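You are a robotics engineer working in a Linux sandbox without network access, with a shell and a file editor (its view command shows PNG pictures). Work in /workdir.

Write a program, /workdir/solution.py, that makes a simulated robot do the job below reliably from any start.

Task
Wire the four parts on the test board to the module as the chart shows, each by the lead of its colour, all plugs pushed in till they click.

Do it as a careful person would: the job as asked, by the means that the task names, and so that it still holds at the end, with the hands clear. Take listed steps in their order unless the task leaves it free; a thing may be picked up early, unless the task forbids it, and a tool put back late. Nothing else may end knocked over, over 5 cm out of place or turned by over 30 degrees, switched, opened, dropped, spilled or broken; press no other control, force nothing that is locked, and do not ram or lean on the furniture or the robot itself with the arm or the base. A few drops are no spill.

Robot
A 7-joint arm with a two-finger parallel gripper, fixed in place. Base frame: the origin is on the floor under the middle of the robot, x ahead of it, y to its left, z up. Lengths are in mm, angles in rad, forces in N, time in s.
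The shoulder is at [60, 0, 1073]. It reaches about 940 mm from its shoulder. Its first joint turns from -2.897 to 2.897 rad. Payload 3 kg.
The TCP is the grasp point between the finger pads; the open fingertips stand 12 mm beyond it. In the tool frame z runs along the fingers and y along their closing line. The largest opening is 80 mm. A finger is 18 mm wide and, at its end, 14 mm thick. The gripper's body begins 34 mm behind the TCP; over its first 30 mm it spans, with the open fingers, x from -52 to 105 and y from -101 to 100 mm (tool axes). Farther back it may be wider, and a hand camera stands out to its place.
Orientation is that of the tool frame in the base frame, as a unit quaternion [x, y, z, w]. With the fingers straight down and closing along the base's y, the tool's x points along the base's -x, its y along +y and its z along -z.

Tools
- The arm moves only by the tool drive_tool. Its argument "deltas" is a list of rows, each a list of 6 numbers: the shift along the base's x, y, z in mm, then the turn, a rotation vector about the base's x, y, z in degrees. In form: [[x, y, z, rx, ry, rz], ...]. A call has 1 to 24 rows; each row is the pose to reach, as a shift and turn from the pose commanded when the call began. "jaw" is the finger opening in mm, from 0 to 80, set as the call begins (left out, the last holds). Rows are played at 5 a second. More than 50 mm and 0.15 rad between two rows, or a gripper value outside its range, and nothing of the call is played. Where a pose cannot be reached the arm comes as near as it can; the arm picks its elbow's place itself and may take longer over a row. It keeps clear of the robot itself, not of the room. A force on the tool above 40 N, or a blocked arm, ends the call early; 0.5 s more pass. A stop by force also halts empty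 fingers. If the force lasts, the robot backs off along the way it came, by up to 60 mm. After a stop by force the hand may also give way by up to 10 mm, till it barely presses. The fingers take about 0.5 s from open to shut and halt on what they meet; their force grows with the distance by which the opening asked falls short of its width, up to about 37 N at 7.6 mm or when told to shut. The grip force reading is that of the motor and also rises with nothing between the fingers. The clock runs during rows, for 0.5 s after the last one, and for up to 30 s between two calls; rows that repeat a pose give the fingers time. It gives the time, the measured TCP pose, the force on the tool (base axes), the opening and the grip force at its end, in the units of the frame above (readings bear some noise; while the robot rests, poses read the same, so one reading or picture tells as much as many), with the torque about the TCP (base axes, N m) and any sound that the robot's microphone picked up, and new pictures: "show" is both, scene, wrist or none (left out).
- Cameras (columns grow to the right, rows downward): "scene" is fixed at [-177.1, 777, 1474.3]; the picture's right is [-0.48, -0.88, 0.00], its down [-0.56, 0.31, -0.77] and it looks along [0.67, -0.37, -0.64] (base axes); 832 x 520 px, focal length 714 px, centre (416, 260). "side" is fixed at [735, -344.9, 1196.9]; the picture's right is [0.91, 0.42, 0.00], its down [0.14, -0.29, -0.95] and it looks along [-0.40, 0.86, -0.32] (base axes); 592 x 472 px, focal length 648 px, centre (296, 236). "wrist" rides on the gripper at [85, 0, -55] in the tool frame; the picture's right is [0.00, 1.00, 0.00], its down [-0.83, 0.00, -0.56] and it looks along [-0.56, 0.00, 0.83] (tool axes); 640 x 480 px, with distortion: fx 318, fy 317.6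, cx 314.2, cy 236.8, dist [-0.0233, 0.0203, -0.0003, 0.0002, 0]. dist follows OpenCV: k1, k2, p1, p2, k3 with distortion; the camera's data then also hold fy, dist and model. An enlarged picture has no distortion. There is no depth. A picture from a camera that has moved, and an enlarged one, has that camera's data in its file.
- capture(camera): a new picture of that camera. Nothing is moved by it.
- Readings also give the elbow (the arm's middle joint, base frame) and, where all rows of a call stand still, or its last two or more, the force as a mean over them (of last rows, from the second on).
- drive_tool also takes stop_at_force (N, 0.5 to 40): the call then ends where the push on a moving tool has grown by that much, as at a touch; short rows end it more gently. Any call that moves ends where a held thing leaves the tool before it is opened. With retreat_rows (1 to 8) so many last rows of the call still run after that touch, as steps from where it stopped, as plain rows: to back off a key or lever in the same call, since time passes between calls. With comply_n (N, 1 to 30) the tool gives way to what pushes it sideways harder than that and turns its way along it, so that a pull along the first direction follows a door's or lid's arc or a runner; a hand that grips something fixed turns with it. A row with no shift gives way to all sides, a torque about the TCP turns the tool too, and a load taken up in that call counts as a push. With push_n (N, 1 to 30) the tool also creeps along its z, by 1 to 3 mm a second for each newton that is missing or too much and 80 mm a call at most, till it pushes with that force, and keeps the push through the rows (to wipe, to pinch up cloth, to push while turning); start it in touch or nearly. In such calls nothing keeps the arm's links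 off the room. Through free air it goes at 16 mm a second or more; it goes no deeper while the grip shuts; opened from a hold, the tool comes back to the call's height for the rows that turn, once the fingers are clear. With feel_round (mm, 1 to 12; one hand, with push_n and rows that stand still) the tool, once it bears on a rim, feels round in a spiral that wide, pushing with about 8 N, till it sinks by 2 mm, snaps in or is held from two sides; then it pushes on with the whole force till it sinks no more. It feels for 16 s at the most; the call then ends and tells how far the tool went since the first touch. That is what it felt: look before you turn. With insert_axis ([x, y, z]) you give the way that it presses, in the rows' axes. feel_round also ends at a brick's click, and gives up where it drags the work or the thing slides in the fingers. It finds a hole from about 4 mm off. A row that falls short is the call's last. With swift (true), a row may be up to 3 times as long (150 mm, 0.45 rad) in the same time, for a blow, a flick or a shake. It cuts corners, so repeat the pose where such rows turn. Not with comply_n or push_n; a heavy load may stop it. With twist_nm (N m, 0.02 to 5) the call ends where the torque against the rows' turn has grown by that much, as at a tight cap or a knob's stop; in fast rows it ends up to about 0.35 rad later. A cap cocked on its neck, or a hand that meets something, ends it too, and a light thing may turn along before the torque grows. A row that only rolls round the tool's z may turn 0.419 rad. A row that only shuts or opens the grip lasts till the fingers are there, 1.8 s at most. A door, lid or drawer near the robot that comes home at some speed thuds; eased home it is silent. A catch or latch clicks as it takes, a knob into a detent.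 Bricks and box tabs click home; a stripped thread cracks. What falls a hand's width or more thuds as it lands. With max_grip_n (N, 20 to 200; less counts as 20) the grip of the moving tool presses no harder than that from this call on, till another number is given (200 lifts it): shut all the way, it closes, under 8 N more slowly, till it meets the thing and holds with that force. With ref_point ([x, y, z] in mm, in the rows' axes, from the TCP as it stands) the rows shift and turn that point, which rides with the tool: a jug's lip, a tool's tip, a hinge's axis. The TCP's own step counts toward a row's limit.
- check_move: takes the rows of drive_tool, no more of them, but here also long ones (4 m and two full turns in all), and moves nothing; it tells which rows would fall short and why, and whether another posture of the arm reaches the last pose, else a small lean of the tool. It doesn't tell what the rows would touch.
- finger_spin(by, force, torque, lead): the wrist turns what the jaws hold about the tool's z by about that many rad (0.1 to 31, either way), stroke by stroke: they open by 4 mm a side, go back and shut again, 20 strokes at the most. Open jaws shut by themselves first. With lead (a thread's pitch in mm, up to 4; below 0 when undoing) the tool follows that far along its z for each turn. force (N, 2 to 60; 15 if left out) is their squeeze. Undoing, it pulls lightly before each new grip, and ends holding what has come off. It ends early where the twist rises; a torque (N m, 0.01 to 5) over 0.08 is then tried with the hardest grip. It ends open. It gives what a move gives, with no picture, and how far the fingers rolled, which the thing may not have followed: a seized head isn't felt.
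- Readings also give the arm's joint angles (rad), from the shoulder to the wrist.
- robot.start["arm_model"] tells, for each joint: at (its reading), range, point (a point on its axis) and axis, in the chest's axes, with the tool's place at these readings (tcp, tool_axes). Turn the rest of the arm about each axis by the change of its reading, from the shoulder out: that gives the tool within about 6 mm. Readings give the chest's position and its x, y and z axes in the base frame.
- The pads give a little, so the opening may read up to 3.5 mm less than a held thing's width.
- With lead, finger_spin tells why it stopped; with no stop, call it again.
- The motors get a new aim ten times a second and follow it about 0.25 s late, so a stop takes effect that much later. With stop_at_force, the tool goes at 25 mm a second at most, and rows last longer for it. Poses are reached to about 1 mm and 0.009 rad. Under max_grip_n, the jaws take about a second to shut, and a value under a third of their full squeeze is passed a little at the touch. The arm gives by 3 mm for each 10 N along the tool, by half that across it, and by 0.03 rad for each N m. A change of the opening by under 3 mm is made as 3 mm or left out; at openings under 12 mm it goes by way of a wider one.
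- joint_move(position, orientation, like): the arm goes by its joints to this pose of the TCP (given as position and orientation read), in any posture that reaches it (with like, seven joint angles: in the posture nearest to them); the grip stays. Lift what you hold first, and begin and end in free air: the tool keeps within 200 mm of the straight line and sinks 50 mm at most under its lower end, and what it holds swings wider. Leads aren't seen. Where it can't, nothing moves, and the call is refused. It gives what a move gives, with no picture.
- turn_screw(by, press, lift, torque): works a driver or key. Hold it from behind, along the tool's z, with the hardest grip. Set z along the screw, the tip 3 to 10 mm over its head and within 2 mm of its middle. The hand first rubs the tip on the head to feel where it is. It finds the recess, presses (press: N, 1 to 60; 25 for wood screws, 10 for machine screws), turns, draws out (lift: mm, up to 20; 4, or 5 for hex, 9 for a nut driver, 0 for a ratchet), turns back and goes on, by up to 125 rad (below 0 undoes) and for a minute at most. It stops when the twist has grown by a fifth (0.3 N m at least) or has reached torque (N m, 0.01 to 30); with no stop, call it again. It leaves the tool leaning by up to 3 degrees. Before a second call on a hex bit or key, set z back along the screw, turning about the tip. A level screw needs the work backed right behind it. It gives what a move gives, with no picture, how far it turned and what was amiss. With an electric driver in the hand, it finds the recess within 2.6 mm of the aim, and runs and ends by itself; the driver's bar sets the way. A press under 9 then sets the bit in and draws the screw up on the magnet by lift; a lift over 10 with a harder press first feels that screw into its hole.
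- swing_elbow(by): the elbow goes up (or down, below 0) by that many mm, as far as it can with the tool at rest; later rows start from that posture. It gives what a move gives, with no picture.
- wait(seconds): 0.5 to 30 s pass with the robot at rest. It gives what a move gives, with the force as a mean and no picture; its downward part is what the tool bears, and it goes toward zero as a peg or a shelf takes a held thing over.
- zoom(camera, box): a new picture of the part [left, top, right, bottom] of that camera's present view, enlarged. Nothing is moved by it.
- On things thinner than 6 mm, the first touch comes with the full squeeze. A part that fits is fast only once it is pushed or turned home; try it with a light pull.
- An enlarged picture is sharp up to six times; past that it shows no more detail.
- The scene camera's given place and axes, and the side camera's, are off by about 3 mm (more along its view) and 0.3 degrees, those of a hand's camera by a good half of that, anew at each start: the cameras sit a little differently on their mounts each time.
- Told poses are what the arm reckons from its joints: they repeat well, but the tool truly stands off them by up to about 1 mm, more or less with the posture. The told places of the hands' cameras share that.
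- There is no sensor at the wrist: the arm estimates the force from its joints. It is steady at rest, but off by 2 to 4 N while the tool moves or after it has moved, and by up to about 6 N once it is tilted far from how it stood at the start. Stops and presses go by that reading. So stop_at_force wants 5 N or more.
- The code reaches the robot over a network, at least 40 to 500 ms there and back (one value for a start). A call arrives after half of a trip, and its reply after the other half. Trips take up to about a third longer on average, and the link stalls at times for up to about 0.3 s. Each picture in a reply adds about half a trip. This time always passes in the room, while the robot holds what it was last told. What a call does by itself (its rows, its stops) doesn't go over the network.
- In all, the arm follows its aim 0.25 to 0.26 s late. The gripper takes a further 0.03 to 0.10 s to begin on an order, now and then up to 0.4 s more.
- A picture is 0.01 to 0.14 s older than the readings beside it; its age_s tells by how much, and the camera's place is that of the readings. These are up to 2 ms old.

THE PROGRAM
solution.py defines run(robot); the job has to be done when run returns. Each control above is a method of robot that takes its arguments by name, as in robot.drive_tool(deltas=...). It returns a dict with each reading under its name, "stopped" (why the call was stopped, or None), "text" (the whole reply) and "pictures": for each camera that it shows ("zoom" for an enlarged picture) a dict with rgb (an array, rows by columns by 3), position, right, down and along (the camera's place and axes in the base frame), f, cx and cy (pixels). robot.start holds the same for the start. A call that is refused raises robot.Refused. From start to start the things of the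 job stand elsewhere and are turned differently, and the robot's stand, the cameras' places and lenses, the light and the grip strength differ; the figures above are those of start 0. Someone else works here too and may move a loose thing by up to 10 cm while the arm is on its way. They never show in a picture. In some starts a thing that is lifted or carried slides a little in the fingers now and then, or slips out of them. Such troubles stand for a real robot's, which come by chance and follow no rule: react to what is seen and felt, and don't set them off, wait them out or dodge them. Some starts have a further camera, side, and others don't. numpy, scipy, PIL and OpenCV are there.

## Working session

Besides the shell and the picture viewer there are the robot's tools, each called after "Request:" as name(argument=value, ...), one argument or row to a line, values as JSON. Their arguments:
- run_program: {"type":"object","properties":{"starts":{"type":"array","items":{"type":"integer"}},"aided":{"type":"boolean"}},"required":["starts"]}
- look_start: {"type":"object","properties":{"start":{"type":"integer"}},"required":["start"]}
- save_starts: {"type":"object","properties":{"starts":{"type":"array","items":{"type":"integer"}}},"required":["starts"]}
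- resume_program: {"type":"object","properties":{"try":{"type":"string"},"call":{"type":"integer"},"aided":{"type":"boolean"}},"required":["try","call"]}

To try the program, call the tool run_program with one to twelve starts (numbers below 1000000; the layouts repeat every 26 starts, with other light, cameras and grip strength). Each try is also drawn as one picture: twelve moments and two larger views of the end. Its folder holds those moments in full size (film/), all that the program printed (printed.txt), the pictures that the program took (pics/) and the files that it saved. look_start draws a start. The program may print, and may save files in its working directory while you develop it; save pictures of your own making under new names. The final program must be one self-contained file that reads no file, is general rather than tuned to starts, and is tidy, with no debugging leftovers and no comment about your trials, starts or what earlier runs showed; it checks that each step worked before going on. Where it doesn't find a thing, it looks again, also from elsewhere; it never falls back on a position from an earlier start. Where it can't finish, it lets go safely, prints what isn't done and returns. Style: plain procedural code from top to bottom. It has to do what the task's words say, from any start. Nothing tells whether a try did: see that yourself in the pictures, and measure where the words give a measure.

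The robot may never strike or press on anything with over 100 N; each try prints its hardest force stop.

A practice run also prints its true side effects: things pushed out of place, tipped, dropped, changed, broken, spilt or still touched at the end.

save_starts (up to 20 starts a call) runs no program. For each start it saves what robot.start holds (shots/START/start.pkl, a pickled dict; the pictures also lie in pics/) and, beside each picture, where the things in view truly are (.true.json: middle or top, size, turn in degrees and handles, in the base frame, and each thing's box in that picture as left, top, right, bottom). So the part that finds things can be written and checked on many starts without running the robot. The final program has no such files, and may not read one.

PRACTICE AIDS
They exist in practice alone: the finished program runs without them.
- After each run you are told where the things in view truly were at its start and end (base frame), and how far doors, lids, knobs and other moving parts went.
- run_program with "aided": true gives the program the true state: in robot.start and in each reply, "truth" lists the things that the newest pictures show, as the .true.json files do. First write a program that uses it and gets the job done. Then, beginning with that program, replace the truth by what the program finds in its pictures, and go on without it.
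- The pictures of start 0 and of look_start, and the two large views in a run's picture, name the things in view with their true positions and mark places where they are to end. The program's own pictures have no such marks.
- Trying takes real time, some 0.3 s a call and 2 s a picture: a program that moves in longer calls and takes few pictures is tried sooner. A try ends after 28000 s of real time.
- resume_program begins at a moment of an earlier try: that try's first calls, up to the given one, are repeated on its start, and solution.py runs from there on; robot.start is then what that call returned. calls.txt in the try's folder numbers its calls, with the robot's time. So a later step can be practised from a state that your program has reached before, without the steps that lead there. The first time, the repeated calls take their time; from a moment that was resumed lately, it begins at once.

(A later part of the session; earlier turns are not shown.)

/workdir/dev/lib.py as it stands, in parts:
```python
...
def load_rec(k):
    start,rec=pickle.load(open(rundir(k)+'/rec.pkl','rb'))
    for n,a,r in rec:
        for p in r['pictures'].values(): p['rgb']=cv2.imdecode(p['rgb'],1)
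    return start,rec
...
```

```bash
cd /workdir && cat src/80_main.py src/99_dev.py dev/build.py dev/lib.py dev/show.py
```

```text
# ---------------------------------------------------------------- the job

def jobs_in_view(view, colour, ends):
    """For each loose plug of a lead: its rough pose, its socket and the plug at the other end."""
    sockets = sorted(y for y in ends if y not in state.seated)
    plugs = loose_plugs(view, colour)[:len(sockets)] if sockets else []
    mates = [seated_pose(y) for y in ends if y in state.seated] or [None]
    if len(plugs) == 2:
        # The plug on the left goes to the socket on the left, so that the cord stays uncrossed.
        left = sum(turn_of(p).apply([0, 1, 0]) for p in plugs) + [0, 0.5, 0]
        plugs.sort(key=lambda p: p[:3] @ left)
        mates = plugs[::-1]
    elif plugs:
        sockets.sort(key=lambda y: abs(y - plugs[0][1]))
    return [SimpleNamespace(colour=colour, plug=plug, y=y, mate=mate) for plug, y, mate in zip(plugs, sockets, mates)]


def choose_job(wiring):
    """Look over the table for the next plug: that of a lead already begun, else the nearest to the board."""
    def doubts(job):
        return (job.mate is None) + sum(np.linalg.norm(job.plug[:2] - p[:2]) < 15 for p in state.not_found)

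    def rank(job):
        begun = job.mate is not None and job.mate[2] == SOCKET_Z
        return 600 * doubts(job) + 300 * (state.setbacks[job.y] // 2) - 400 * begun - job.plug[0]

    jobs = []
    for spot in LOOKOUTS:
        travel(spot, jaw=80.0)
        state.overview = look()
        jobs += [job for colour, ends in wiring.items() for job in jobs_in_view(state.overview, colour, ends)]
        if any(not doubts(job) for job in jobs):
            break
    return min(jobs, key=rank, default=None)


def connect(job):
    """Take one plug and put it into its socket. False if it was only laid where it can be taken better."""
    job.plug, views = inspect_plug(job.colour, job.plug, side=(-1) ** state.setbacks[job.y])
    note("plug", job.colour, job.plug, "for", job.y)
    grip, opening, held = plan_grip(job.plug, cords_round(views, job.colour, job.plug), job.y)
    note("grip", grip, opening, held)
    take(grip, opening, held)
    up = compose(grip, pose(z=30))
    carry(held, up, pose(*lifted(up + pose(z=15), CARRY_HEIGHT + rest_height(up))[:4]))
    if can_insert(held, job.y):
        return plug_in(job, held)
    lay_down(job, held)
    return False


def free_the_hand(job):
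    """After a setback: put down whatever is still held, and lift the hand."""
    if 2 < gap() < 19 and state.reply["grasp_force"] > 8:
        lay_down(job, pose(3, 0, -12))
    drive(lifted(hand(), TRAVEL_HEIGHT), step=20)


def wire(wiring):
    for _ in range(14):
        if len(state.seated) == 2 * len(wiring):
            check_sockets(wiring)
            return
        job = choose_job(wiring)
        if job is None:
            raise Trouble("no loose plug is seen")
        try:
            if connect(job):
                state.seated.add(job.y)
                continue
        except Trouble as trouble:
            note("TROUBLE", job.colour, trouble)
            free_the_hand(job)
        state.setbacks[job.y] += 1


def run(robot):
    state.robot, state.reply, state.frame, state.clicked = robot, robot.start, pose(), False
    state.aim, state.gains, state.camera_shift = hand_in_base(), np.ones(3), np.zeros(3)
    state.seated, state.setbacks = set(), Counter()
    state.failed_grips, state.not_found, state.laid = [], [], []
    mount_camera(robot.start["pictures"]["wrist"])
    try:
        find_board()
        wiring = read_chart()
        wire(wiring)
    except Trouble as trouble:
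        print("Not done:", trouble)
    travel(LOOKOUTS[0], jaw=80.0)
    print(len(state.seated), "plugs are in")


# ---- dev only
import pickle, time
np.set_printoptions(precision=1, suppress=True, linewidth=220)
LOG = []
def note(*a):
    t = state.reply.get("time_s", 0) if hasattr(state, "reply") else 0
    LOG.append("%3d %5.1f " % (len(REC), t) + " ".join("%.2f" % x if isinstance(x, (float, np.floating)) else str(x) for x in a))
    if OFFLINE: print(LOG[-1])
OFFLINE = False
REC = []
class Spy:
    def __init__(s, robot):
        s.robot = robot; s.start = robot.start; s.Refused = robot.Refused
    def __getattr__(s, name):
        def call(**k):
            r = getattr(s.robot, name)(**k)
            q = dict(r); q["pictures"] = {c: {**p, "rgb": cv2.imencode(".png", np.asarray(p["rgb"]))[1]} for c, p in (r.get("pictures") or {}).items()}
            REC.append((name, k, q))
            return r
        return call
real_run = run
def run(robot):
    try:
        real_run(Spy(robot))
    finally:
        open("log.txt", "w").write("\n".join(LOG) + "\n")
        pickle.dump((robot.start, REC), open("rec.pkl", "wb"))
import glob,sys,re
final='final' in sys.argv
extra=[a for a in sys.argv[1:] if a.endswith('.py')]
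files=[f for f in sorted(glob.glob('/workdir/src/*.py')) if '99_' not in f]
s='\n\n\n'.join(open(f).read().strip('\n') for f in files+extra)+'\n'
if final: s=''.join(l for l in s.splitlines(True) if not l.lstrip().startswith('note('))
else: s+=open('/workdir/src/99_dev.py').read()
compile(s,'solution','exec')
open('/workdir/solution.py','w').write(s);print(len(s.splitlines()),'lines')
import glob,pickle,sys,cv2,numpy as np
def source(extra=()):
    files=[f for f in sorted(glob.glob('/workdir/src/*.py')) if '99_' not in f]
    return '\n\n'.join(open(f).read() for f in files+list(extra))+open('/workdir/src/99_dev.py').read().split('real_run = run')[0]+'\nOFFLINE=True\n'
def rundir(k):
    a,b=str(k).split('_');return '/workdir/runs/%03d_start%s'%(int(a),b)
def load_rec(k):
    start,rec=pickle.load(open(rundir(k)+'/rec.pkl','rb'))
    for n,a,r in rec:
        for p in r['pictures'].values(): p['rgb']=cv2.imdecode(p['rgb'],1)
    return start,rec
class End(BaseException): pass
class Replay:
    class Refused(Exception): pass
    def __init__(s,k,stop=None):
        s.start,s.rec=load_rec(k);s.i=0;s.stop=stop or len(s.rec)
    def __getattr__(s,name):
        def call(**k):
            if s.i>=s.stop: raise End()
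            n,a,r=s.rec[s.i]
            if n!=name: print('replay differs at',s.i+1,n,name);raise End()
            s.i+=1;return r
        return call
def pics(k,calls):
    _,rec=load_rec(k);return [list(next(r for _,_,r in rec[c-1::-1] if r['pictures'])['pictures'].values())[0]['rgb'] for c in calls]
def sheet(ims,cols=3,size=(640,480),out='/workdir/view/m.png',flip=True):
    ims=[cv2.resize(np.ascontiguousarray(np.clip(i,0,255).astype(np.uint8)[::-1,::-1] if flip else np.clip(i,0,255).astype(np.uint8)),size,interpolation=cv2.INTER_AREA) for i in ims]
    ims=[i if i.ndim==3 else np.dstack([i]*3) for i in ims]
    ims+=[ims[0]*0]*(-len(ims)%cols)
    cv2.imwrite(out,np.vstack([np.hstack(ims[i:i+cols]) for i in range(0,len(ims),cols)])[:,:,::-1])
import re
def setup(k,G):
    """set G['state'] from run k; returns start, rec, view_at(call)"""
    st=G['state'];start,rec=load_rec(k);L=open(rundir(k)+'/log.txt').read()
    st.reply,st.frame,st.seated,st.failed_grips=start,G['pose'](),set(),[]
    G['mount_camera'](start['pictures']['wrist'])
    st.frame=np.array(re.findall(r'sockets \[(.*?)\]',L)[-1].split(),float)
    st.camera_shift=np.array(re.findall(r'shift \[(.*?)\]',L)[-1].split(),float);st.gains=np.ones(3)
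    def view_at(c):
        while not rec[c-1][2]['pictures']: c-=1
        st.reply=next(r for _,_,r in rec[c-1::-1] if 'position' in r)
        return G['hand_view'](list(rec[c-1][2]['pictures'].values())[0])
    v=view_at(4);tab=np.median(G['sample'](v.image,G['project'](v,G['grid'](np.arange(-250,-60,10),np.arange(-250,250,10),[0]))),0);st.gains=tab.mean()/tab
    return start,rec,L,view_at
def draw(G,v,plugs,gain=1.):
    im=np.clip(v.image*gain,0,255).astype(np.uint8).copy()
    for p in plugs:
        for s in ('BODY','NOSE'):
            px=G['project'](v,G['place'](p,G[s]));cv2.polylines(im,[np.int32(px[G['hull_of'](px)]*16)],True,(255,0,255),1,cv2.LINE_AA,4)
    return im
import sys;sys.path.insert(0,'/workdir/dev');from lib import *
# show.py cols width run:call,call ...
ims=[]
for a in sys.argv[3:]:
    k,c=a.split(':');ims+=pics(k,[int(x) for x in c.split(',')])
w=int(sys.argv[2]);sheet(ims,int(sys.argv[1]),(w,w*3//4))
```

Request:
run_program(
  starts=[0,3,7,10,15,21],
)

```text
start 0: the program ran to its end; ended at 405 s after 260 calls; force stops 0; side effects: none; picture: runs/010_start0/film.png
truly, at the start (base frame, mm): red lead middle [307.0, 546.0, 744.0]; red plug middle [411.0, 511.0, 747.0], turned -122.0 degrees; red plug middle [384.0, 469.0, 747.0], turned -122.0 degrees; blue lead middle [472.0, 282.0, 744.0]; blue plug middle [377.0, 335.0, 747.0], turned 71.0 degrees; blue plug middle [364.0, 288.0, 747.0], turned 74.0 degrees; yellow lead middle [243.0, 509.0, 744.0]; yellow plug middle [317.0, 429.0, 747.0], turned -152.0 degrees; yellow plug middle [274.0, 404.0, 747.0], turned -150.0 degrees; green lead middle [532.0, 302.0, 743.0]; green plug middle [490.0, 402.0, 747.0], turned 35.0 degrees; green plug middle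 [449.0, 372.0, 747.0], turned 38.0 degrees
truly, at the end (base frame, mm): red lead middle [342.0, 598.0, 775.0]; red plug middle [457.0, 557.0, 782.0], turned -45.0 degrees; red plug middle [291.0, 723.0, 782.0], turned -44.0 degrees; blue lead middle [396.0, 502.0, 768.0]; blue plug middle [516.0, 498.0, 782.0], turned -45.0 degrees; blue plug middle [362.0, 652.0, 782.0], turned -45.0 degrees; yellow lead middle [436.0, 496.0, 771.0]; yellow plug middle [427.0, 587.0, 782.0], turned -45.0 degrees; yellow plug middle [581.0, 433.0, 782.0], turned -46.0 degrees; green lead middle [506.0, 396.0, 763.0]; green plug middle [652.0, 362.0, 782.0], turned -46.0 degrees; green plug middle [487.0, 527.0, 782.0], turned -45.0 degrees; wiring chart middle [593.0, 806.0, 873.0], turned -37.0 degrees
8 plugs are in

start 3: the program ran to its end; ended at 376 s after 242 calls; force stops 0; side effects: none; picture: runs/010_start3/film.png
truly, at the start (base frame, mm): red lead middle [386.0, 554.0, 743.0]; red plug middle [488.0, 515.0, 747.0], turned -124.0 degrees; red plug middle [460.0, 473.0, 747.0], turned -124.0 degrees; blue lead middle [586.0, 168.0, 743.0]; blue plug middle [539.0, 267.0, 747.0], turned 39.0 degrees; blue plug middle [500.0, 235.0, 747.0], turned 39.0 degrees; yellow lead middle [337.0, 426.0, 743.0]; yellow plug middle [431.0, 371.0, 747.0], turned -134.0 degrees; yellow plug middle [396.0, 335.0, 747.0], turned -134.0 degrees; green lead middle [653.0, 292.0, 743.0]; green plug middle [599.0, 387.0, 747.0], turned 43.0 degrees; green plug middle [562.0, 353.0, 747.0], turned 43.0 degrees
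truly, at the end (base frame, mm): red lead middle [452.0, 512.0, 760.0]; red plug middle [433.0, 652.0, 782.0], turned -45.0 degrees; red plug middle [598.0, 486.0, 782.0], turned -45.0 degrees; blue lead middle [517.0, 441.0, 762.0]; blue plug middle [658.0, 427.0, 782.0], turned -45.0 degrees; blue plug middle [504.0, 581.0, 782.0], turned -45.0 degrees; yellow lead middle [582.0, 375.0, 763.0]; yellow plug middle [569.0, 516.0, 782.0], turned -45.0 degrees; yellow plug middle [723.0, 362.0, 782.0], turned -45.0 degrees; green lead middle [679.0, 320.0, 763.0]; green plug middle [794.0, 291.0, 782.0], turned -45.0 degrees; green plug middle [628.0, 457.0, 782.0], turned -45.0 degrees; wiring chart middle [764.0, 718.0, 873.0], turned -42.0 degrees
8 plugs are in

start 7: the program ran to its end; ended at 280 s after 203 calls; force stops 0; side effects: none; picture: runs/010_start7/film.png
truly, at the start (base frame, mm): red lead middle [322.0, 600.0, 743.0]; red plug middle [416.0, 544.0, 747.0], turned -134.0 degrees; red plug middle [382.0, 508.0, 747.0], turned -134.0 degrees; blue lead middle [434.0, 255.0, 743.0]; blue plug middle [437.0, 364.0, 747.0], turned 11.0 degrees; blue plug middle [388.0, 355.0, 747.0], turned 11.0 degrees; yellow lead middle [267.0, 506.0, 743.0]; yellow plug middle [351.0, 437.0, 747.0], turned -143.0 degrees; yellow plug middle [312.0, 407.0, 747.0], turned -143.0 degrees; green lead middle [573.0, 388.0, 743.0]; green plug middle [514.0, 480.0, 747.0], turned 46.0 degrees; green plug middle [479.0, 444.0, 747.0], turned 46.0 degrees
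truly, at the end (base frame, mm): red lead middle [346.0, 628.0, 766.0]; red plug middle [327.0, 758.0, 782.0], turned -45.0 degrees; red plug middle [492.0, 593.0, 782.0], turned 135.0 degrees; blue lead middle [411.0, 546.0, 762.0]; blue plug middle [551.0, 533.0, 782.0], turned -45.0 degrees; blue plug middle [397.0, 687.0, 782.0], turned -45.0 degrees; yellow lead middle [473.0, 483.0, 769.0]; yellow plug middle [462.0, 622.0, 782.0], turned -45.0 degrees; yellow plug middle [617.0, 468.0, 782.0], turned -45.0 degrees; green lead middle [559.0, 424.0, 768.0]; green plug middle [687.0, 397.0, 782.0], turned -45.0 degrees; green plug middle [522.0, 563.0, 782.0], turned -45.0 degrees; wiring chart middle [743.0, 738.0, 873.0], turned -51.0 degrees
8 plugs are in

start 10: the program crashed; ended at 303 s after 202 calls; force stops 0; side effects: wr blue lead b is still touched; picture: runs/010_start10/film.png
truly, at the start (base frame, mm): red lead middle [281.0, 497.0, 743.0]; red plug middle [385.0, 463.0, 747.0], turned -121.0 degrees; red plug middle [359.0, 420.0, 747.0], turned -121.0 degrees; blue lead middle [457.0, 121.0, 743.0]; blue plug middle [427.0, 226.0, 747.0], turned 29.0 degrees; blue plug middle [383.0, 202.0, 747.0], turned 29.0 degrees; yellow lead middle [190.0, 437.0, 743.0]; yellow plug middle [297.0, 418.0, 747.0], turned -113.0 degrees; yellow plug middle [278.0, 372.0, 747.0], turned -113.0 degrees; green lead middle [503.0, 293.0, 743.0]; green plug middle [445.0, 385.0, 747.0], turned 46.0 degrees; green plug middle [410.0, 349.0, 747.0], turned 46.0 degrees
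truly, at the end (base frame, mm): red lead middle [347.0, 474.0, 761.0]; red plug middle [326.0, 617.0, 782.0], turned -45.0 degrees; red plug middle [492.0, 451.0, 782.0], turned -45.0 degrees; blue lead middle [413.0, 350.0, 777.0]; blue plug middle [552.0, 392.0, 782.0], turned -45.0 degrees; blue plug middle [357.0, 475.0, 807.0], turned -15.0 degrees; yellow lead middle [475.0, 341.0, 762.0]; yellow plug middle [462.0, 481.0, 782.0], turned -45.0 degrees; yellow plug middle [617.0, 327.0, 782.0], turned -45.0 degrees; green lead middle [557.0, 276.0, 767.0]; green plug middle [687.0, 256.0, 782.0], turned -45.0 degrees; green plug middle [522.0, 421.0, 782.0], turned 135.0 degrees; wiring chart middle [597.0, 679.0, 873.0], turned -40.0 degrees
Traceback (most recent call last):
  File "solution.py", line 1171, in run
    real_run(Spy(robot))
    ~~~~~~~~^^^^^^^^^^^^
  File "solution.py", line 1141, in run
    wire(wiring)
    ~~~~^^^^^^^^
  File "solution.py", line 1123, in wire
    if connect(job):
       ~~~~~~~^^^^^
  File "solution.py", line 1102, in connect
    return plug_in(job, held)
  File "solution.py", line 1037, in plug_in
    if push_home(end, held):
       ~~~~~~~~~^^^^^^^^^^^
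  File "solution.py", line 1016, in push_home
    stopped = not drive(target, step=1.5)
                  ~~~~~^^^^^^^^^^^^^^^^^^
  File "solution.py", line 246, in drive
    return all(play(path[i:i + 21], **options) for i in range(0, len(path), 21))
  File "solution.py", line 246, in <genexpr>
    return all(play(path[i:i + 21], **options) for i in range(0, len(path), 21))
               ~~~~^^^^^^^^^^^^^^^^^^^^^^^^^^^
  File "solution.py", line 226, in play
    state.reply = state.robot.drive_tool(deltas=rows_through(path), **options)
                  ~~~~~~~~~~~~~~~~~~~~~~^^^^^^^^^^^^^^^^^^^^^^^^^^^^^^^^^^^^^^
  File "solution.py", line 1163, in call
    r = getattr(s.robot, name)(**k)
Refused: row 1 steps farther than a row can; nothing moved

start 15: the program ran to its end; ended at 318 s after 221 calls; force stops 0; side effects: none; picture: runs/010_start15/film.png
truly, at the start (base frame, mm): red lead middle [276.0, 556.0, 743.0]; red plug middle [367.0, 490.0, 747.0], turned -147.0 degrees; red plug middle [324.0, 463.0, 747.0], turned -147.0 degrees; blue lead middle [485.0, 191.0, 743.0]; blue plug middle [406.0, 265.0, 747.0], turned 59.0 degrees; blue plug middle [381.0, 223.0, 747.0], turned 61.0 degrees; yellow lead middle [221.0, 354.0, 743.0]; yellow plug middle [330.0, 354.0, 747.0], turned -104.0 degrees; yellow plug middle [318.0, 305.0, 747.0], turned -104.0 degrees; green lead middle [505.0, 278.0, 743.0]; green plug middle [441.0, 363.0, 747.0], turned 46.0 degrees; green plug middle [408.0, 328.0, 747.0], turned 52.0 degrees
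truly, at the end (base frame, mm): red lead middle [369.0, 488.0, 766.0]; red plug middle [492.0, 451.0, 782.0], turned -45.0 degrees; red plug middle [327.0, 617.0, 782.0], turned -44.0 degrees; blue lead middle [409.0, 403.0, 776.0]; blue plug middle [552.0, 392.0, 782.0], turned -45.0 degrees; blue plug middle [397.0, 546.0, 782.0], turned -45.0 degrees; yellow lead middle [476.0, 340.0, 761.0]; yellow plug middle [462.0, 481.0, 782.0], turned -45.0 degrees; yellow plug middle [617.0, 327.0, 782.0], turned -45.0 degrees; green lead middle [554.0, 277.0, 767.0]; green plug middle [687.0, 256.0, 782.0], turned -45.0 degrees; green plug middle [522.0, 421.0, 782.0], turned 135.0 degrees; wiring chart middle [642.0, 658.0, 873.0], turned -54.0 degrees
8 plugs are in

start 21: the program ran to its end; ended at 331 s after 218 calls; force stops 0; side effects: none; picture: runs/010_start21/film.png
truly, at the start (base frame, mm): red lead middle [236.0, 561.0, 744.0]; red plug middle [338.0, 518.0, 747.0], turned -124.0 degrees; red plug middle [306.0, 479.0, 747.0], turned -127.0 degrees; blue lead middle [295.0, 221.0, 743.0]; blue plug middle [289.0, 330.0, 747.0], turned 16.0 degrees; blue plug middle [241.0, 316.0, 747.0], turned 16.0 degrees; yellow lead middle [203.0, 495.0, 744.0]; yellow plug middle [280.0, 419.0, 747.0], turned -146.0 degrees; yellow plug middle [239.0, 392.0, 747.0], turned -148.0 degrees; green lead middle [407.0, 338.0, 743.0]; green plug middle [396.0, 446.0, 747.0], turned 19.0 degrees; green plug middle [349.0, 430.0, 747.0], turned 19.0 degrees
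truly, at the end (base frame, mm): red lead middle [295.0, 540.0, 768.0]; red plug middle [257.0, 685.0, 782.0], turned -38.0 degrees; red plug middle [421.0, 522.0, 782.0], turned -45.0 degrees; blue lead middle [338.0, 474.0, 774.0]; blue plug middle [481.0, 463.0, 782.0], turned -45.0 degrees; blue plug middle [326.0, 617.0, 782.0], turned -45.0 degrees; yellow lead middle [396.0, 442.0, 772.0]; yellow plug middle [391.0, 552.0, 782.0], turned -45.0 degrees; yellow plug middle [545.0, 398.0, 782.0], turned -47.0 degrees; green lead middle [473.0, 349.0, 761.0]; green plug middle [617.0, 327.0, 782.0], turned -45.0 degrees; green plug middle [451.0, 492.0, 782.0], turned -45.0 degrees; wiring chart middle [596.0, 746.0, 873.0], turned -48.0 degrees
8 plugs are in
```

```bash
cd /workdir && for s in 0 3 7 10 15 21; do echo == $s; grep -E " plug |TROUBLE|lay down|socket -?[0-9]" runs/010_start$s/log.txt | grep -v " aim " | cut -c1-150; done
```

```text
== 0
 20  29.6 plug red [-77.3  21.3   6.6 -76.6   0.6   1. ] for 255.00
 27  41.0 lay down at [-174.4   -3.1   22.9  -74.9    0.     0. ]
 37  59.5 plug green [ -99.  -112.3    7.    80.4    0.3    0.1] for -255.00
 57  89.4 plug green [-145.5 -105.8    7.3   92.4    0.8   -0.4] for -21.00
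 77 119.0 plug red [-126.2   12.5    7.5  -70.1    0.9    0.7] for 255.00
 97 149.3 plug red [-159.3   39.4    6.6 -104.3    0.6    0.3] for 21.00
118 180.7 plug yellow [-200.5   27.3    7.5 -120.8    1.2    0.2] for 63.00
138 211.6 plug yellow [-249.5   42.     7.8 -120.2    0.7    0.6] for -155.00
145 223.9 lay down at [-170.   -94.    18.6  -89.7    0.     0. ]
155 242.2 plug yellow [-169.3  -97.4    7.1  -83.     0.6    1. ] for -155.00
175 272.9 plug blue [-226.4  -79.1    6.8  124.5   -0.1    0.5] for -63.00
195 304.2 plug blue [-268.  -103.6    7.7  123.7    1.    -0.1] for 155.00
202 316.4 lay down at [-146.7   96.3   18.6   79.8    0.     0. ]
212 334.0 plug blue [-145.6  100.1    6.6   74.2    0.4   -1. ] for 155.00
219 344.9 lay down at [-192.5   87.7   18.2  100.2    0.     0. ]
229 364.2 plug blue [-191.3   91.9    7.4   88.     0.4   -0. ] for 155.00
245 389.2 socket -255.00 [-0.6 -0.4 -0.3 -0.8  0.2  0.3] 0.84
247 391.1 socket -155.00 [-0.2 -0.1 -0.3 -0.8  0.1 -0.1] 0.84
249 392.9 socket -63.00 [-0.3 -0.5 -0.1 -0.1  0.   0.2] 0.73
251 394.6 socket -21.00 [-0.3 -0.6 -0.2  0.3  0.1  0.1] 0.84
253 396.2 socket 21.00 [-0.3 -0.5 -0.2 -0.2  0.   0.3] 0.72
255 397.8 socket 63.00 [ 0.2 -0.  -0.1 -0.4  0.  -0.1] 0.72
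257 399.6 socket 155.00 [-0.1 -0.3 -0.2  0.3  0.2  0.4] 0.84
259 401.5 socket 255.00 [ 0.1 -0.6 -0.3  0.9  0.2 -0. ] 0.84
== 3
 20  30.1 plug red [-70.2 118.8   6.8 -79.3   0.3   0.8] for 255.00
 40  61.4 plug red [-113.3  109.5    6.9  -96.     0.     1. ] for 21.00
 47  72.8 lay down at [-100.7  103.2   23.5  -59.8    0.     0. ]
 57  90.0 plug red [-97.3  99.2   6.9 -58.3   0.4  -0.2] for 21.00
 64 100.7 lay down at [-146.7   95.7   17.9  -79.8    0.     0. ]
 74 119.0 plug red [-145.1   92.1    6.9  -78.     0.2    0.5] for 21.00
 94 148.6 plug green [-82.2 -50.1   6.9  87.6   0.2  -0. ] for -255.00
114 180.4 plug green [-131.7  -49.     6.8   95.2   -0.3    0.3] for -21.00
134 211.0 plug blue [-209.9  -92.6    6.8   83.6   -0.1    0.2] for -63.00
154 241.9 plug blue [-260.5  -81.4    7.1  119.9    0.6   -0.2] for 155.00
161 254.3 lay down at [-170.    94.    18.1   89.8    0.     0. ]
171 273.4 plug blue [-169.1   97.     7.2   88.4    0.4   -0.6] for 155.00
191 303.7 plug yellow [-212.2   58.     6.6  -89.1    0.3   -0.9] for 63.00
211 334.8 plug yellow [-262.7   53.4    6.6 -113.8    0.6   -0.5] for -155.00
227 359.6 socket -255.00 [ 0.  -0.3 -0.3 -0.1  0.1  0.1] 0.84
229 361.5 socket -155.00 [ 0.3 -0.2 -0.2 -0.1  0.   0.1] 0.83
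231 363.4 socket -63.00 [ 0.7  0.1  0.  -0.4 -0.   0.3] 0.73
233 365.1 socket -21.00 [ 0.3 -0.3 -0.1  0.1 -0.  -0. ] 0.84
235 366.8 socket 21.00 [ 0.2 -0.1  0.1 -0.1 -0.1 -0.1] 0.77
237 368.5 socket 63.00 [ 0.2 -0.1  0.   0.1  0.  -0.3] 0.77
239 370.4 socket 155.00 [ 0.3 -0.3 -0.1  0.1  0.   0.3] 0.84
241 372.4 socket 255.00 [ 0.2  0.3 -0.2  0.2  0.1  0.1] 0.84
== 7
 20  27.7 plug green [-76.2 -74.6   7.3  90.6   1.6  -0.3] for -255.00
 52  70.7 plug green [-125.8  -76.3    7.4   94.8    0.8   -0.2] for -21.00
 72  98.9 plug red [-99.9  41.    7.4 -89.    0.6  -0.6] for 255.00
 92 128.5 plug red [-184.7   55.6    8.1 -114.1    0.9    0.2] for 21.00
112 157.5 plug blue [-212.6 -101.8    7.    56.2    0.5    0.1] for -63.00
132 185.3 plug blue [-256.2  -63.9    7.4  114.4    0.5    0.1] for 155.00
152 214.3 plug yellow [-221.9   10.7    6.9  -98.4    1.2   -0.6] for 63.00
172 242.7 plug yellow [-271.5   15.9    7.1 -113.8    0.7    0.5] for -155.00
188 265.4 socket -255.00 [ 0.4  0.1 -0.2 -0.3  0.1 -0.2] 0.84
190 267.0 socket -155.00 [ 0.4  0.  -0.2  0.   0.  -0.2] 0.84
192 268.6 socket -63.00 [ 0.5  0.  -0.1 -0.  -0.1  0.2] 0.71
194 270.1 socket -21.00 [ 0.4  0.  -0.   0.3 -0.1  0.4] 0.84
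196 271.5 socket 21.00 [ 0.2 -0.1 -0.   0.  -0.   0.1] 0.77
198 272.9 socket 63.00 [ 0.5  0.1  0.1  0.2 -0.   0. ] 0.74
200 274.6 socket 155.00 [ 0.4 -0.  -0.   0.2 -0.   0.4] 0.84
202 277.1 socket 255.00 [ 0.4  0.  -0.1  0.3 -0.  -0.1] 0.84
== 10
 20  28.9 plug red [-79.7 106.4   7.  -76.   -0.4  -0.8] for 255.00
 40  58.9 plug red [-137.5   95.8    8.8  -97.3    1.4  -89.8] for 21.00
 45  67.5 lay down at [-100.7  103.2   18.   -60.     0.     0. ]
 55  83.0 plug red [-87.4 105.9   6.2 -64.9  -0.4  -1.1] for 21.00
 75 111.6 plug green [-91.7   7.    7.6  91.    0.1  -0.2] for -255.00
 95 142.2 plug green [-171.9   -4.7    6.9  109.     0.7   -1.9] for -21.00
115 171.7 plug yellow [-173.2  136.6    6.8  -68.2    0.3   -1.5] for 63.00
135 201.1 plug yellow [-228.1  107.1    7.2 -125.6    0.3    0.7] for -155.00
155 231.7 plug blue [-216.9  -93.2    7.5   73.6    0.5   -0.6] for -63.00
175 261.9 plug blue [-265.9  -71.     6.7  120.8    0.5   -1. ] for 155.00
182 273.1 lay down at [-170.    94.    16.6   89.8    0.     0. ]
192 291.1 plug blue [-167.9   96.8    6.2   87.6    0.2   -1.3] for 155.00
== 15
 32  44.9 plug red [ -73.9  137.3    7.1 -102.3    0.5    0.6] for 255.00
 39  56.4 lay down at [-171.5  163.5   23.6 -105.3    0.     0. ]
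 49  75.4 plug green [-111.2   -4.3    6.4   91.    -0.7    0.6] for -255.00
 69 105.2 plug green [-179.2  -12.     6.9  107.8   -0.4    1. ] for -21.00
 89 134.5 plug red [-123.   155.9    7.2  -94.8    0.3   -0.2] for 255.00
109 164.3 plug red [-176.2  169.7    8.7  -98.3    0.3   12.1] for 21.00
130 192.4 plug yellow [-196.3   66.3    7.1  -58.5    0.     1.5] for 63.00
150 220.7 plug yellow [-238.9   34.     7.1  -98.3    0.3    0.8] for -155.00
170 250.1 plug blue [-205.4  -49.2    7.6  103.4    1.    -0.4] for -63.00
190 279.2 plug blue [-254.   -60.9    6.9  110.9    0.2    0.3] for 155.00
206 303.9 socket -255.00 [ 0.5 -0.2 -0.1 -0.3 -0.   0.4] 0.84
208 305.7 socket -155.00 [ 0.5 -0.3 -0.1 -0.1 -0.1 -0.2] 0.84
210 307.4 socket -63.00 [ 0.4 -0.2  0.1 -0.1 -0.1  0.4] 0.77
212 308.9 socket -21.00 [ 0.4 -0.  -0.   0.1 -0.1  0.2] 0.86
214 310.4 socket 21.00 [ 0.1  0.3 -0.  -0.1  0.  -0.2] 0.70
216 311.9 socket 63.00 [ 0.2  0.1  0.   0.2 -0.1  0.2] 0.80
218 313.6 socket 155.00 [ 0.5  0.1  0.   0.1 -0.1  0.4] 0.84
220 315.3 socket 255.00 [ 0.3 -0.1  0.   0.6 -0.1 -0.3] 0.84
== 21
 20  30.2 plug red [-73.5  78.1   6.8 -79.5   0.7  -0.4] for 255.00
 40  61.4 plug red [-123.7   72.     6.9  -82.3    0.9   -0.9] for 21.00
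 60  91.4 plug green [-83.9 -15.6   7.2  64.2   0.6   0. ] for -255.00
 80 122.1 plug green [-128.6    4.5    7.1   72.1    0.9   -0.2] for -21.00
100 152.5 plug yellow [-184.6   48.2    7.2 -104.9    0.6   -0.6] for 63.00
120 183.7 plug yellow [-232.9   58.4    7.  -103.8    0.7   -0.5] for -155.00
150 227.2 plug blue [-241.4  -21.8    6.7   61.3    0.1    0.7] for -63.00
170 257.5 plug blue [-282.3    8.3    7.7  115.6    0.6    0.1] for 155.00
177 269.8 lay down at [-170.    94.    19.8   89.9    0.     0. ]
187 288.8 plug blue [-169.8   99.     6.8   88.3    1.     0.9] for 155.00
203 314.6 socket -255.00 [ 0.2  0.2 -0.2 -0.1  0.1  0.3] 0.84
205 316.5 socket -155.00 [ 0.3  0.4 -0.2 -1.6  0.1 -0.1] 0.83
207 318.4 socket -63.00 [ 0.3  0.1  0.  -0.1 -0.   0.1] 0.72
209 320.1 socket -21.00 [ 0.5  0.1  0.   0.3 -0.1 -0. ] 0.84
211 321.9 socket 21.00 [ 0.5  0.2  0.   0.1 -0.  -0. ] 0.66
213 323.6 socket 63.00 [ 0.3  0.3 -0.1  0.3 -0.1 -0.2] 0.80
215 325.7 socket 155.00 [ 0.4  0.3  0.   0.3 -0.1 -0.1] 0.84
217 327.8 socket 255.00 [-0.7 -1.8  0.   5.9  0.2 -1.1] 0.81
```

View /workdir/runs/010_start21/film.png

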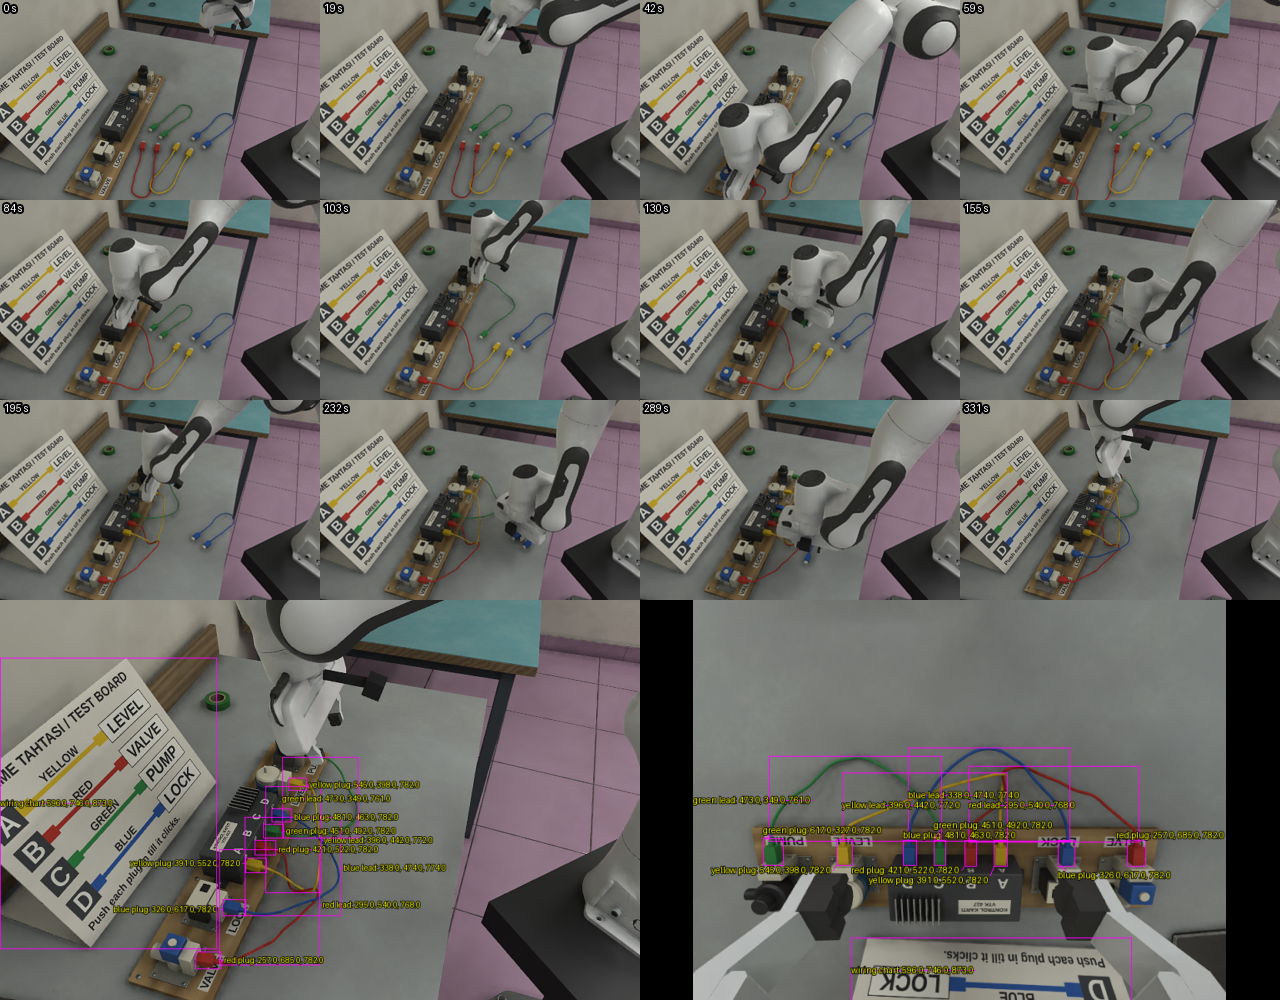

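```bash
cd /workdir && awk '$1>=118 && $1<=146' runs/010_start21/log.txt | grep -vE "  fit|  held|check|plan" | cut -c1-200; echo; awk '$1>=196' runs/010_start10/log.txt | grep -vE "  fit|check|plan" | cut -c1-200; python3 dev/show.py 3 520 10_21:18,58,78,98,118,148
```

```text
119 183.7    play 4 {'jaw': 60.0} -> [-235.2   60.1   67.1 -105.1    0.1   -0.2] F [ 0.9  0.4 -1.5] gap 59.80 None None
120 183.7 plug yellow [-232.9   58.4    7.  -103.8    0.7   -0.5] for -155.00
121 183.7 grip [-232.1   61.2   15.1 -103.8    0.7   -0.5] 22.00 [ 3.  0. -8.  0.  0.  0.]
122 185.8    play 2 {'jaw': 22.0} -> [-232.3   60.5   42.9 -104.     0.6   -0.5] F [-0.6 -0.6  0.5] gap 21.60 None None
123 188.1    play 8 {'stop_at_force': 9} -> [-232.    61.4   14.4 -104.     0.6   -0.5] F [ 0.6 -2.1  1.2] gap 21.60 None None
124 189.5    play 3 {'jaw': 0.0} -> [-232.    61.4   14.4 -103.6    0.7   -0.5] F [ 0.2 -2.2  0.3] gap 15.10 None None
125 191.2    play 5 {} -> [-232.5   61.2   75.4 -103.7    0.1    0.1] F [-0.6 -1.7 -0.7] gap 15.10 None None
126 195.3    play 17 {} -> [ -42.3 -154.8   49.7   -0.4   -0.2    0.2] F [-0.5 -0.1  0.4] gap 15.10 None None
127 195.3 aim [ 3.4 -0.1 -6.2  0.1 16.9  0.4] socket [ 0.  -0.  -0.1]
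128 197.3    play 4 {} -> [ -30.3 -154.8   47.    -0.1  -16.9   -0.1] F [ 0.4  0.1 -1.5] gap 15.10 None None
129 199.4    play 7 {} -> [ -24.9 -154.7   46.5    0.   -16.6   -0.2] F [-5.2 -0.8 -0.3] gap 15.10 None None
129 199.4 pushed: short 6.94 push 5.66 off [ 0.2 -0.3  0.   0.3  0.2] clicked False
130 200.9    play 4 {} -> [ -23.1 -154.9   44.4   -0.1  -16.2   -0.1] F [-12.2  -1.2  -1.1] gap 15.10 None None
130 200.9 pushed: short 5.10 push 12.66 off [-0.1 -2.4 -0.1  0.7  0.2] clicked False
131 202.4    play 4 {} -> [ -22.7 -155.    44.5   -0.   -16.2   -0.1] F [-23.5   1.4   2.3] gap 15.10 None None
131 202.4 pushed: short 4.75 push 23.97 off [-0.1 -2.3 -0.   0.7  0.2] clicked False
132 203.7    play 3 {} -> [ -22.2 -154.9   44.7   -0.2  -15.9    0. ] F [-25.5  -0.    1.7] gap 15.10 None None
132 203.7 pushed: short 4.18 push 25.95 off [ 0.  -2.1 -0.1  1.   0.4] clicked False
133 204.8    play 2 {} -> [ -21.3 -154.9   43.9   -0.2  -15.9    0. ] F [-27.9  -0.3   1.6] gap 15.10 None None
133 204.8 pushed: short 3.34 push 28.28 off [ 0.  -2.9 -0.1  1.   0.4] clicked False
134 205.9    play 2 {} -> [ -21.1 -154.9   43.7   -0.3  -15.9    0. ] F [-0.6  0.  -0.8] gap 15.10 None None
135 207.4    play 4 {} -> [ -33.2 -154.6   44.3   -0.3  -16.    -0. ] F [ 1.9 -0.2 -1.1] gap 15.10 None None
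136 208.6    play 2 {} -> [ -44.3 -154.8   47.3    0.3  -16.9   -0.5] F [-0.4 -2.2 -1.9] gap 15.10 None None
137 208.6 aim [ 1.4 -0.1 -7.5  0.1  2.8  0.4] socket None
138 210.3    play 3 {} -> [ -27.6 -155.2   49.5   -0.    -2.7   -0.3] F [-1.  -2.4 -1.4] gap 15.10 None None
139 212.4    play 7 {} -> [ -20.8 -154.9   49.3    0.    -2.6   -0.3] F [-6.  -0.6  1.9] gap 15.10 None None
139 212.4 pushed: short 6.05 push 5.02 off [-0.1 -0.1  0.1  0.2  0. ] clicked False
140 213.9    play 4 {} -> [ -18.9 -154.9   49.3   -0.1   -2.5   -0.3] F [-12.8  -1.2   2.7] gap 15.10 None None
140 213.9 pushed: short 4.14 push 11.81 off [-0.  -0.1 -0.   0.4  0.1] clicked False
141 215.4    play 4 {} -> [ -14.3 -155.    49.3   -0.1   -2.5   -0.3] F [-9.8 -1.3  1.7] gap 15.10 None snap
141 215.4 pushed: short -0.53 push 8.84 off [-0.2 -0.1 -0.   0.4  0.1] clicked True
142 216.5    play 2 {} -> [ -14.3 -155.    49.3   -0.1   -2.5   -0.3] F [-1.1 -1.5 -1. ] gap 15.10 None None
143 218.0    play 3 {'jaw': 25.0} -> [ -14.3 -155.    49.3   -0.1   -2.5   -0.3] F [-1.  -1.8 -0.9] gap 25.20 None None
144 219.6    play 4 {} -> [ -16.7 -154.8   88.9   -0.1   -2.5   -0.3] F [-0.  -0.6  0.4] gap 25.20 None None
145 222.1    play 9 {'jaw': 80.0} -> [-119.7    0.   300.9   -0.2   20.    -0.2] F [ 0.5 -2.1  0.6] gap 79.90 None None
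146 222.1 loose blue [(array([-287.8,    1.7,    7. ,   60. ]), 1.0), (array([-243.7,  -22.5,    7. ,   60. ]), 1.0)]

196 296.7    play 3 {'jaw': 0.0} -> [-167.8   94.    14.3   87.4    0.4   -1.2] F [ 0.4  0.1 -0.8] gap 15.10 None None
197 298.4    play 5 {} -> [-168.9   94.    75.    87.3    0.1   -0. ] F [0.1 0.2 0.7] gap 15.10 None None
198 300.6    play 15 {} -> [-95.8 133.2  75.3  31.6   0.1  -0.1] F [0.3 1.3 0.7] gap 15.10 None None
199 300.6   held [ 3.  0. -8.  0.  0.  0.] -> [ 3.1  0.  -7.3  0.1  0.3  0.7] 0.97
199 300.6 aim [ 3.1  0.  -7.3  0.1  0.3  0.7] socket None
200 301.8    play 6 {} -> [-95.8 132.6  75.2  31.6   0.    0. ] F [0.6 0.4 1. ] gap 15.10 None None
201 303.2    play 21 {} -> [-94.1 132.   74.   30.1  -0.4   0.4] F [-0.1  0.4  0.1] gap 15.10 None None
```

View /workdir/view/m.png

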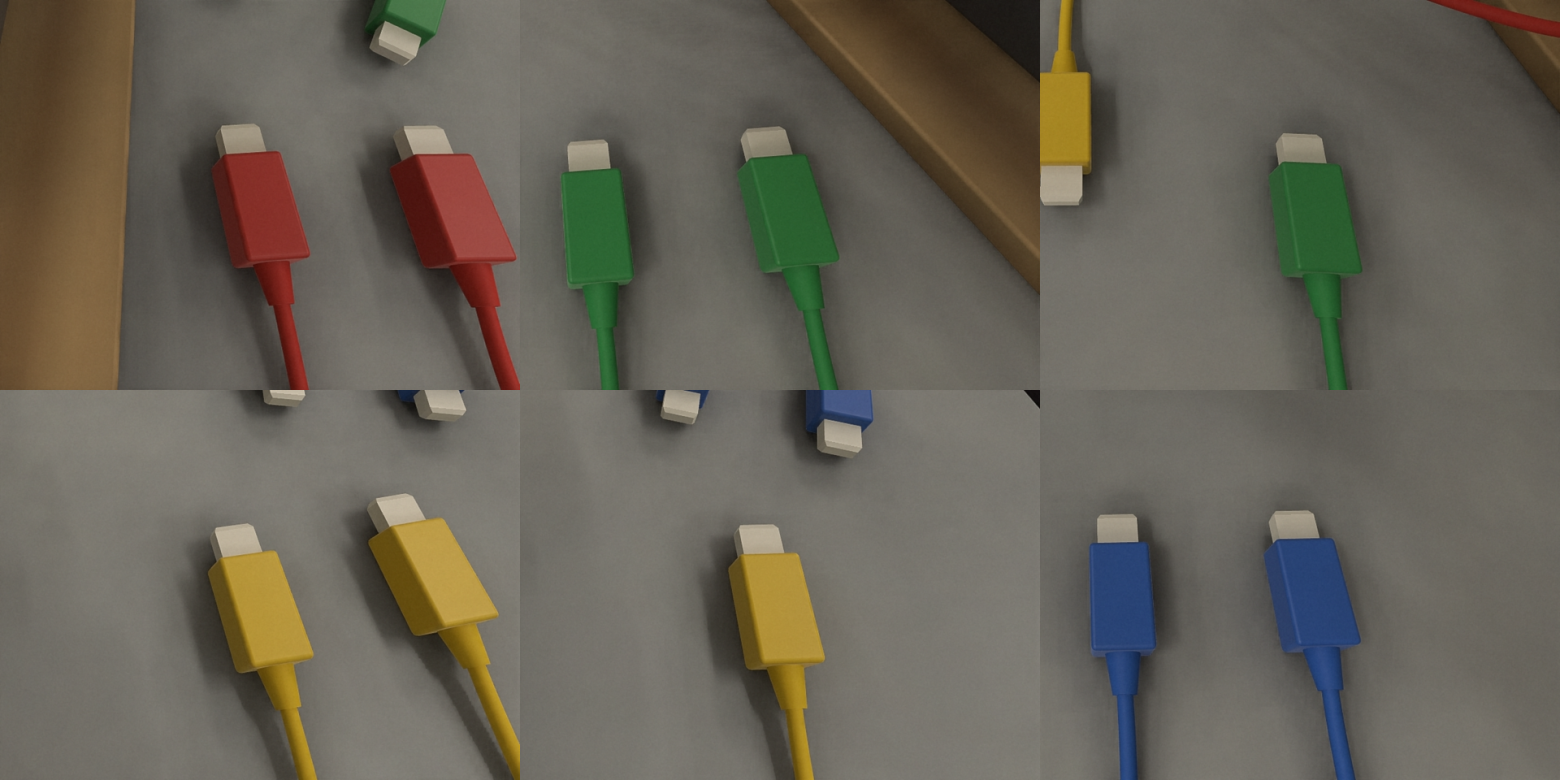

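```bash
cd /workdir && cat > /tmp/a.py <<'E'
import sys;sys.path.insert(0,'/workdir/dev');from lib import *
s,rec=load_rec('10_10')
for c in (195,197,198,200,201):
    n,a,r=rec[c-1];print(c,n,len(a.get('deltas',[])),r['text'][:900]);print({k:v for k,v in r.items() if k not in('text','pictures')}.keys())
print(s['arm_model'])
E
python3 /tmp/a.py; grep -n "loose" runs/010_start21/log.txt | cut -c1-20 | awk '{print $1,$2}' | uniq | head -40 | tr '\n' ';'; python3 dev/show.py 3 520 10_21:16,56,76,96,116,146
```

```text
195 drive_tool 8 time_s: 295.3
position: [331.1, 392.1, 754.8]
orientation: [0.915, -0.403, 0.007, -0.008]
wrist_force: [0.1, 0.3, -0.1]
wrist_torque: [0.14, 0.05, 0.04]
finger_gap: 22.1
grasp_force: 0.0
joint angles: [2.679, -1.506, -1.859, 2.313, -1.742, 1.314, -0.447]
elbow: [379.0, -71.0, 1070.0]
joints allow a turn about the tool's z of: [2.443, -3.142]
chest position: [-0.2, -0.0, 1073.0]
chest axes: [[1.0, 0.0, 0.0], [0.0, 1.0, 0.0], [0.0, 0.0, 1.0]]
dict_keys(['stopped', 'time_s', 'position', 'orientation', 'wrist_force', 'wrist_torque', 'finger_gap', 'grasp_force', 'joint angles', 'elbow', "joints allow a turn about the tool's z of", 'chest position', 'chest axes'])
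197 drive_tool 5 time_s: 298.4
position: [330.3, 391.2, 815.5]
orientation: [0.915, -0.404, 0.001, 0.0]
wrist_force: [-0.1, 0.2, 0.7]
wrist_torque: [0.36, -0.02, -0.14]
finger_gap: 15.1
grasp_force: 32.9
joint angles: [2.644, -1.461, -1.723, 2.347, -1.6, 1.389, -0.466]
elbow: [376.0, -79.1, 1095.0]
joints allow a turn about the tool's z of: [2.443, -3.142]
chest position: [-0.2, -0.0, 1073.0]
chest axes: [[1.0, 0.0, 0.0], [0.0, 1.0, 0.0], [0.0, 0.0, 1.0]]
dict_keys(['stopped', 'time_s', 'position', 'orientation', 'wrist_force', 'wrist_torque', 'finger_gap', 'grasp_force', 'joint angles', 'elbow', "joints allow a turn about the tool's z of", 'chest position', 'chest axes'])
198 drive_tool 15 time_s: 300.6
position: [354.2, 470.6, 815.8]
orientation: [-0.62, 0.785, -0.001, 0.0]
wrist_force: [-0.7, 1.1, 0.7]
wrist_torque: [0.02, -0.12, -0.16]
finger_gap: 15.1
grasp_force: 33.4
joint angles: [2.859, -1.723, -1.614, 2.084, -1.726, 1.607, 0.464]
elbow: [382.0, -8.1, 1021.1]
out of reach, approached as far as the arm can: row 8 (row 8: joint 1, 2 at its end (1 is at the shoulder); short by 4.0 mm and 0.035 rad)
joints allow a turn about the tool's z of: [1.571, -4.014]
chest position: [-0.2, 0.1, 1073.0]
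chest axes: [[1.0, -0.0001, 0.0], [0.0001, 1.0, -0.0001], [0.0, 0.0001, 1.0]]
dict_keys(['stopped', 'time_s', 'position', 'orientation', 'wrist_force', 'wrist_torque', 'finger_gap', 'grasp_force', 'joint angles', 'elbow', 'out of reach, approached as far as the arm can', "joints allow a turn about the tool's z of", 'chest position', 'chest axes'])
200 drive_tool 6 time_s: 301.8
position: [354.6, 470.2, 815.7]
orientation: [-0.62, 0.784, 0.0, 0.0]
wrist_force: [0.2, 0.7, 1.0]
wrist_torque: [0.0, -0.04, -0.14]
finger_gap: 15.1
grasp_force: 33.4
joint angles: [2.857, -1.723, -1.616, 2.084, -1.726, 1.606, 0.461]
elbow: [382.0, -8.1, 1021.1]
out of reach, approached as far as the arm can: row 1 (row 1: joint 1, 2 at its end (1 is at the shoulder); short by 15.0 mm and 0.105 rad)
joints allow a turn about the tool's z of: [1.571, -4.014]
chest position: [-0.2, -0.0, 1073.0]
chest axes: [[1.0, 0.0, 0.0], [0.0, 1.0, 0.0], [0.0, 0.0, 1.0]]
dict_keys(['stopped', 'time_s', 'position', 'orientation', 'wrist_force', 'wrist_torque', 'finger_gap', 'grasp_force', 'joint angles', 'elbow', 'out of reach, approached as far as the arm can', "joints allow a turn about the tool's z of", 'chest position', 'chest axes'])
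201 drive_tool 21 time_s: 303.2
position: [356.2, 471.0, 814.5]
orientation: [-0.61, 0.793, 0.005, 0.001]
wrist_force: [-0.4, 0.2, 0.1]
wrist_torque: [0.06, -0.07, -0.09]
finger_gap: 15.1
grasp_force: 33.2
joint angles: [2.854, -1.728, -1.618, 2.08, -1.728, 1.597, 0.483]
elbow: [382.0, -9.0, 1019.8]
out of reach, approached as far as the arm can: row 4 (row 4: joint 1, 2 at its end (1 is at the shoulder); short by 4.0 mm and 0.017 rad)
joints allow a turn about the tool's z of: [1.571, -4.014]
chest position: [-0.2, -0.0, 1073.0]
chest axes: [[1.0, 0.0, 0.0], [0.0, 1.0, 0.0], [0.0, 0.0, 1.0]]
dict_keys(['stopped', 'time_s', 'position', 'orientation', 'wrist_force', 'wrist_torque', 'finger_gap', 'grasp_force', 'joint angles', 'elbow', 'out of reach, approached as far as the arm can', "joints allow a turn about the tool's z of", 'chest position', 'chest axes'])
{'at': [0.42324, -0.68173, 0.0171, 2.70683, 0.01292, 1.11614, 0.4311], 'range': [[-2.86234, 2.86234], [-1.72788, 1.72788], [-2.86234, 2.86234], [0.10472, 3.03687], [-2.86234, 2.86234], [-0.57596, 3.12414], [-3.64774, 2.07694]], 'point': [[60.0, 0.0, 0.0], [60.0, 0.0, 0.0], [-121.5, -81.8, 245.4], [-63.7, -54.2, 297.4], [282.2, 106.1, 202.9], [282.2, 106.1, 202.9], [362.1, 143.0, 95.9]], 'axis': [[0.0, 0.0, 1.0], [-0.4108, 0.9117, 0.0], [-0.5745, -0.2588, 0.7765], [-0.4229, 0.9061, -0.0108], [0.8162, 0.3757, -0.439], [-0.4178, 0.9086, 0.0007], [-0.0002, 0.0007, -1.0]], 'slides': [False, False, False, False, False, False, False], 'tcp': [362.1, 143.0, -4.1], 'tool_axes': [[-1.0, 0.0001, 0.0002], [0.0001, 1.0, 0.0007], [-0.0002, 0.0007, -1.0]]}
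16: 16;17: 16;18: 16;19: 16;47: 36;48: 36;49: 36;50: 36;76: 56;77: 56;78: 56;104: 76;105: 76;106: 76;132: 96;133: 96;159:116 177.2;160:116 177.2;205:146 222.1;231:166 250.9;252:183 283.0;
```

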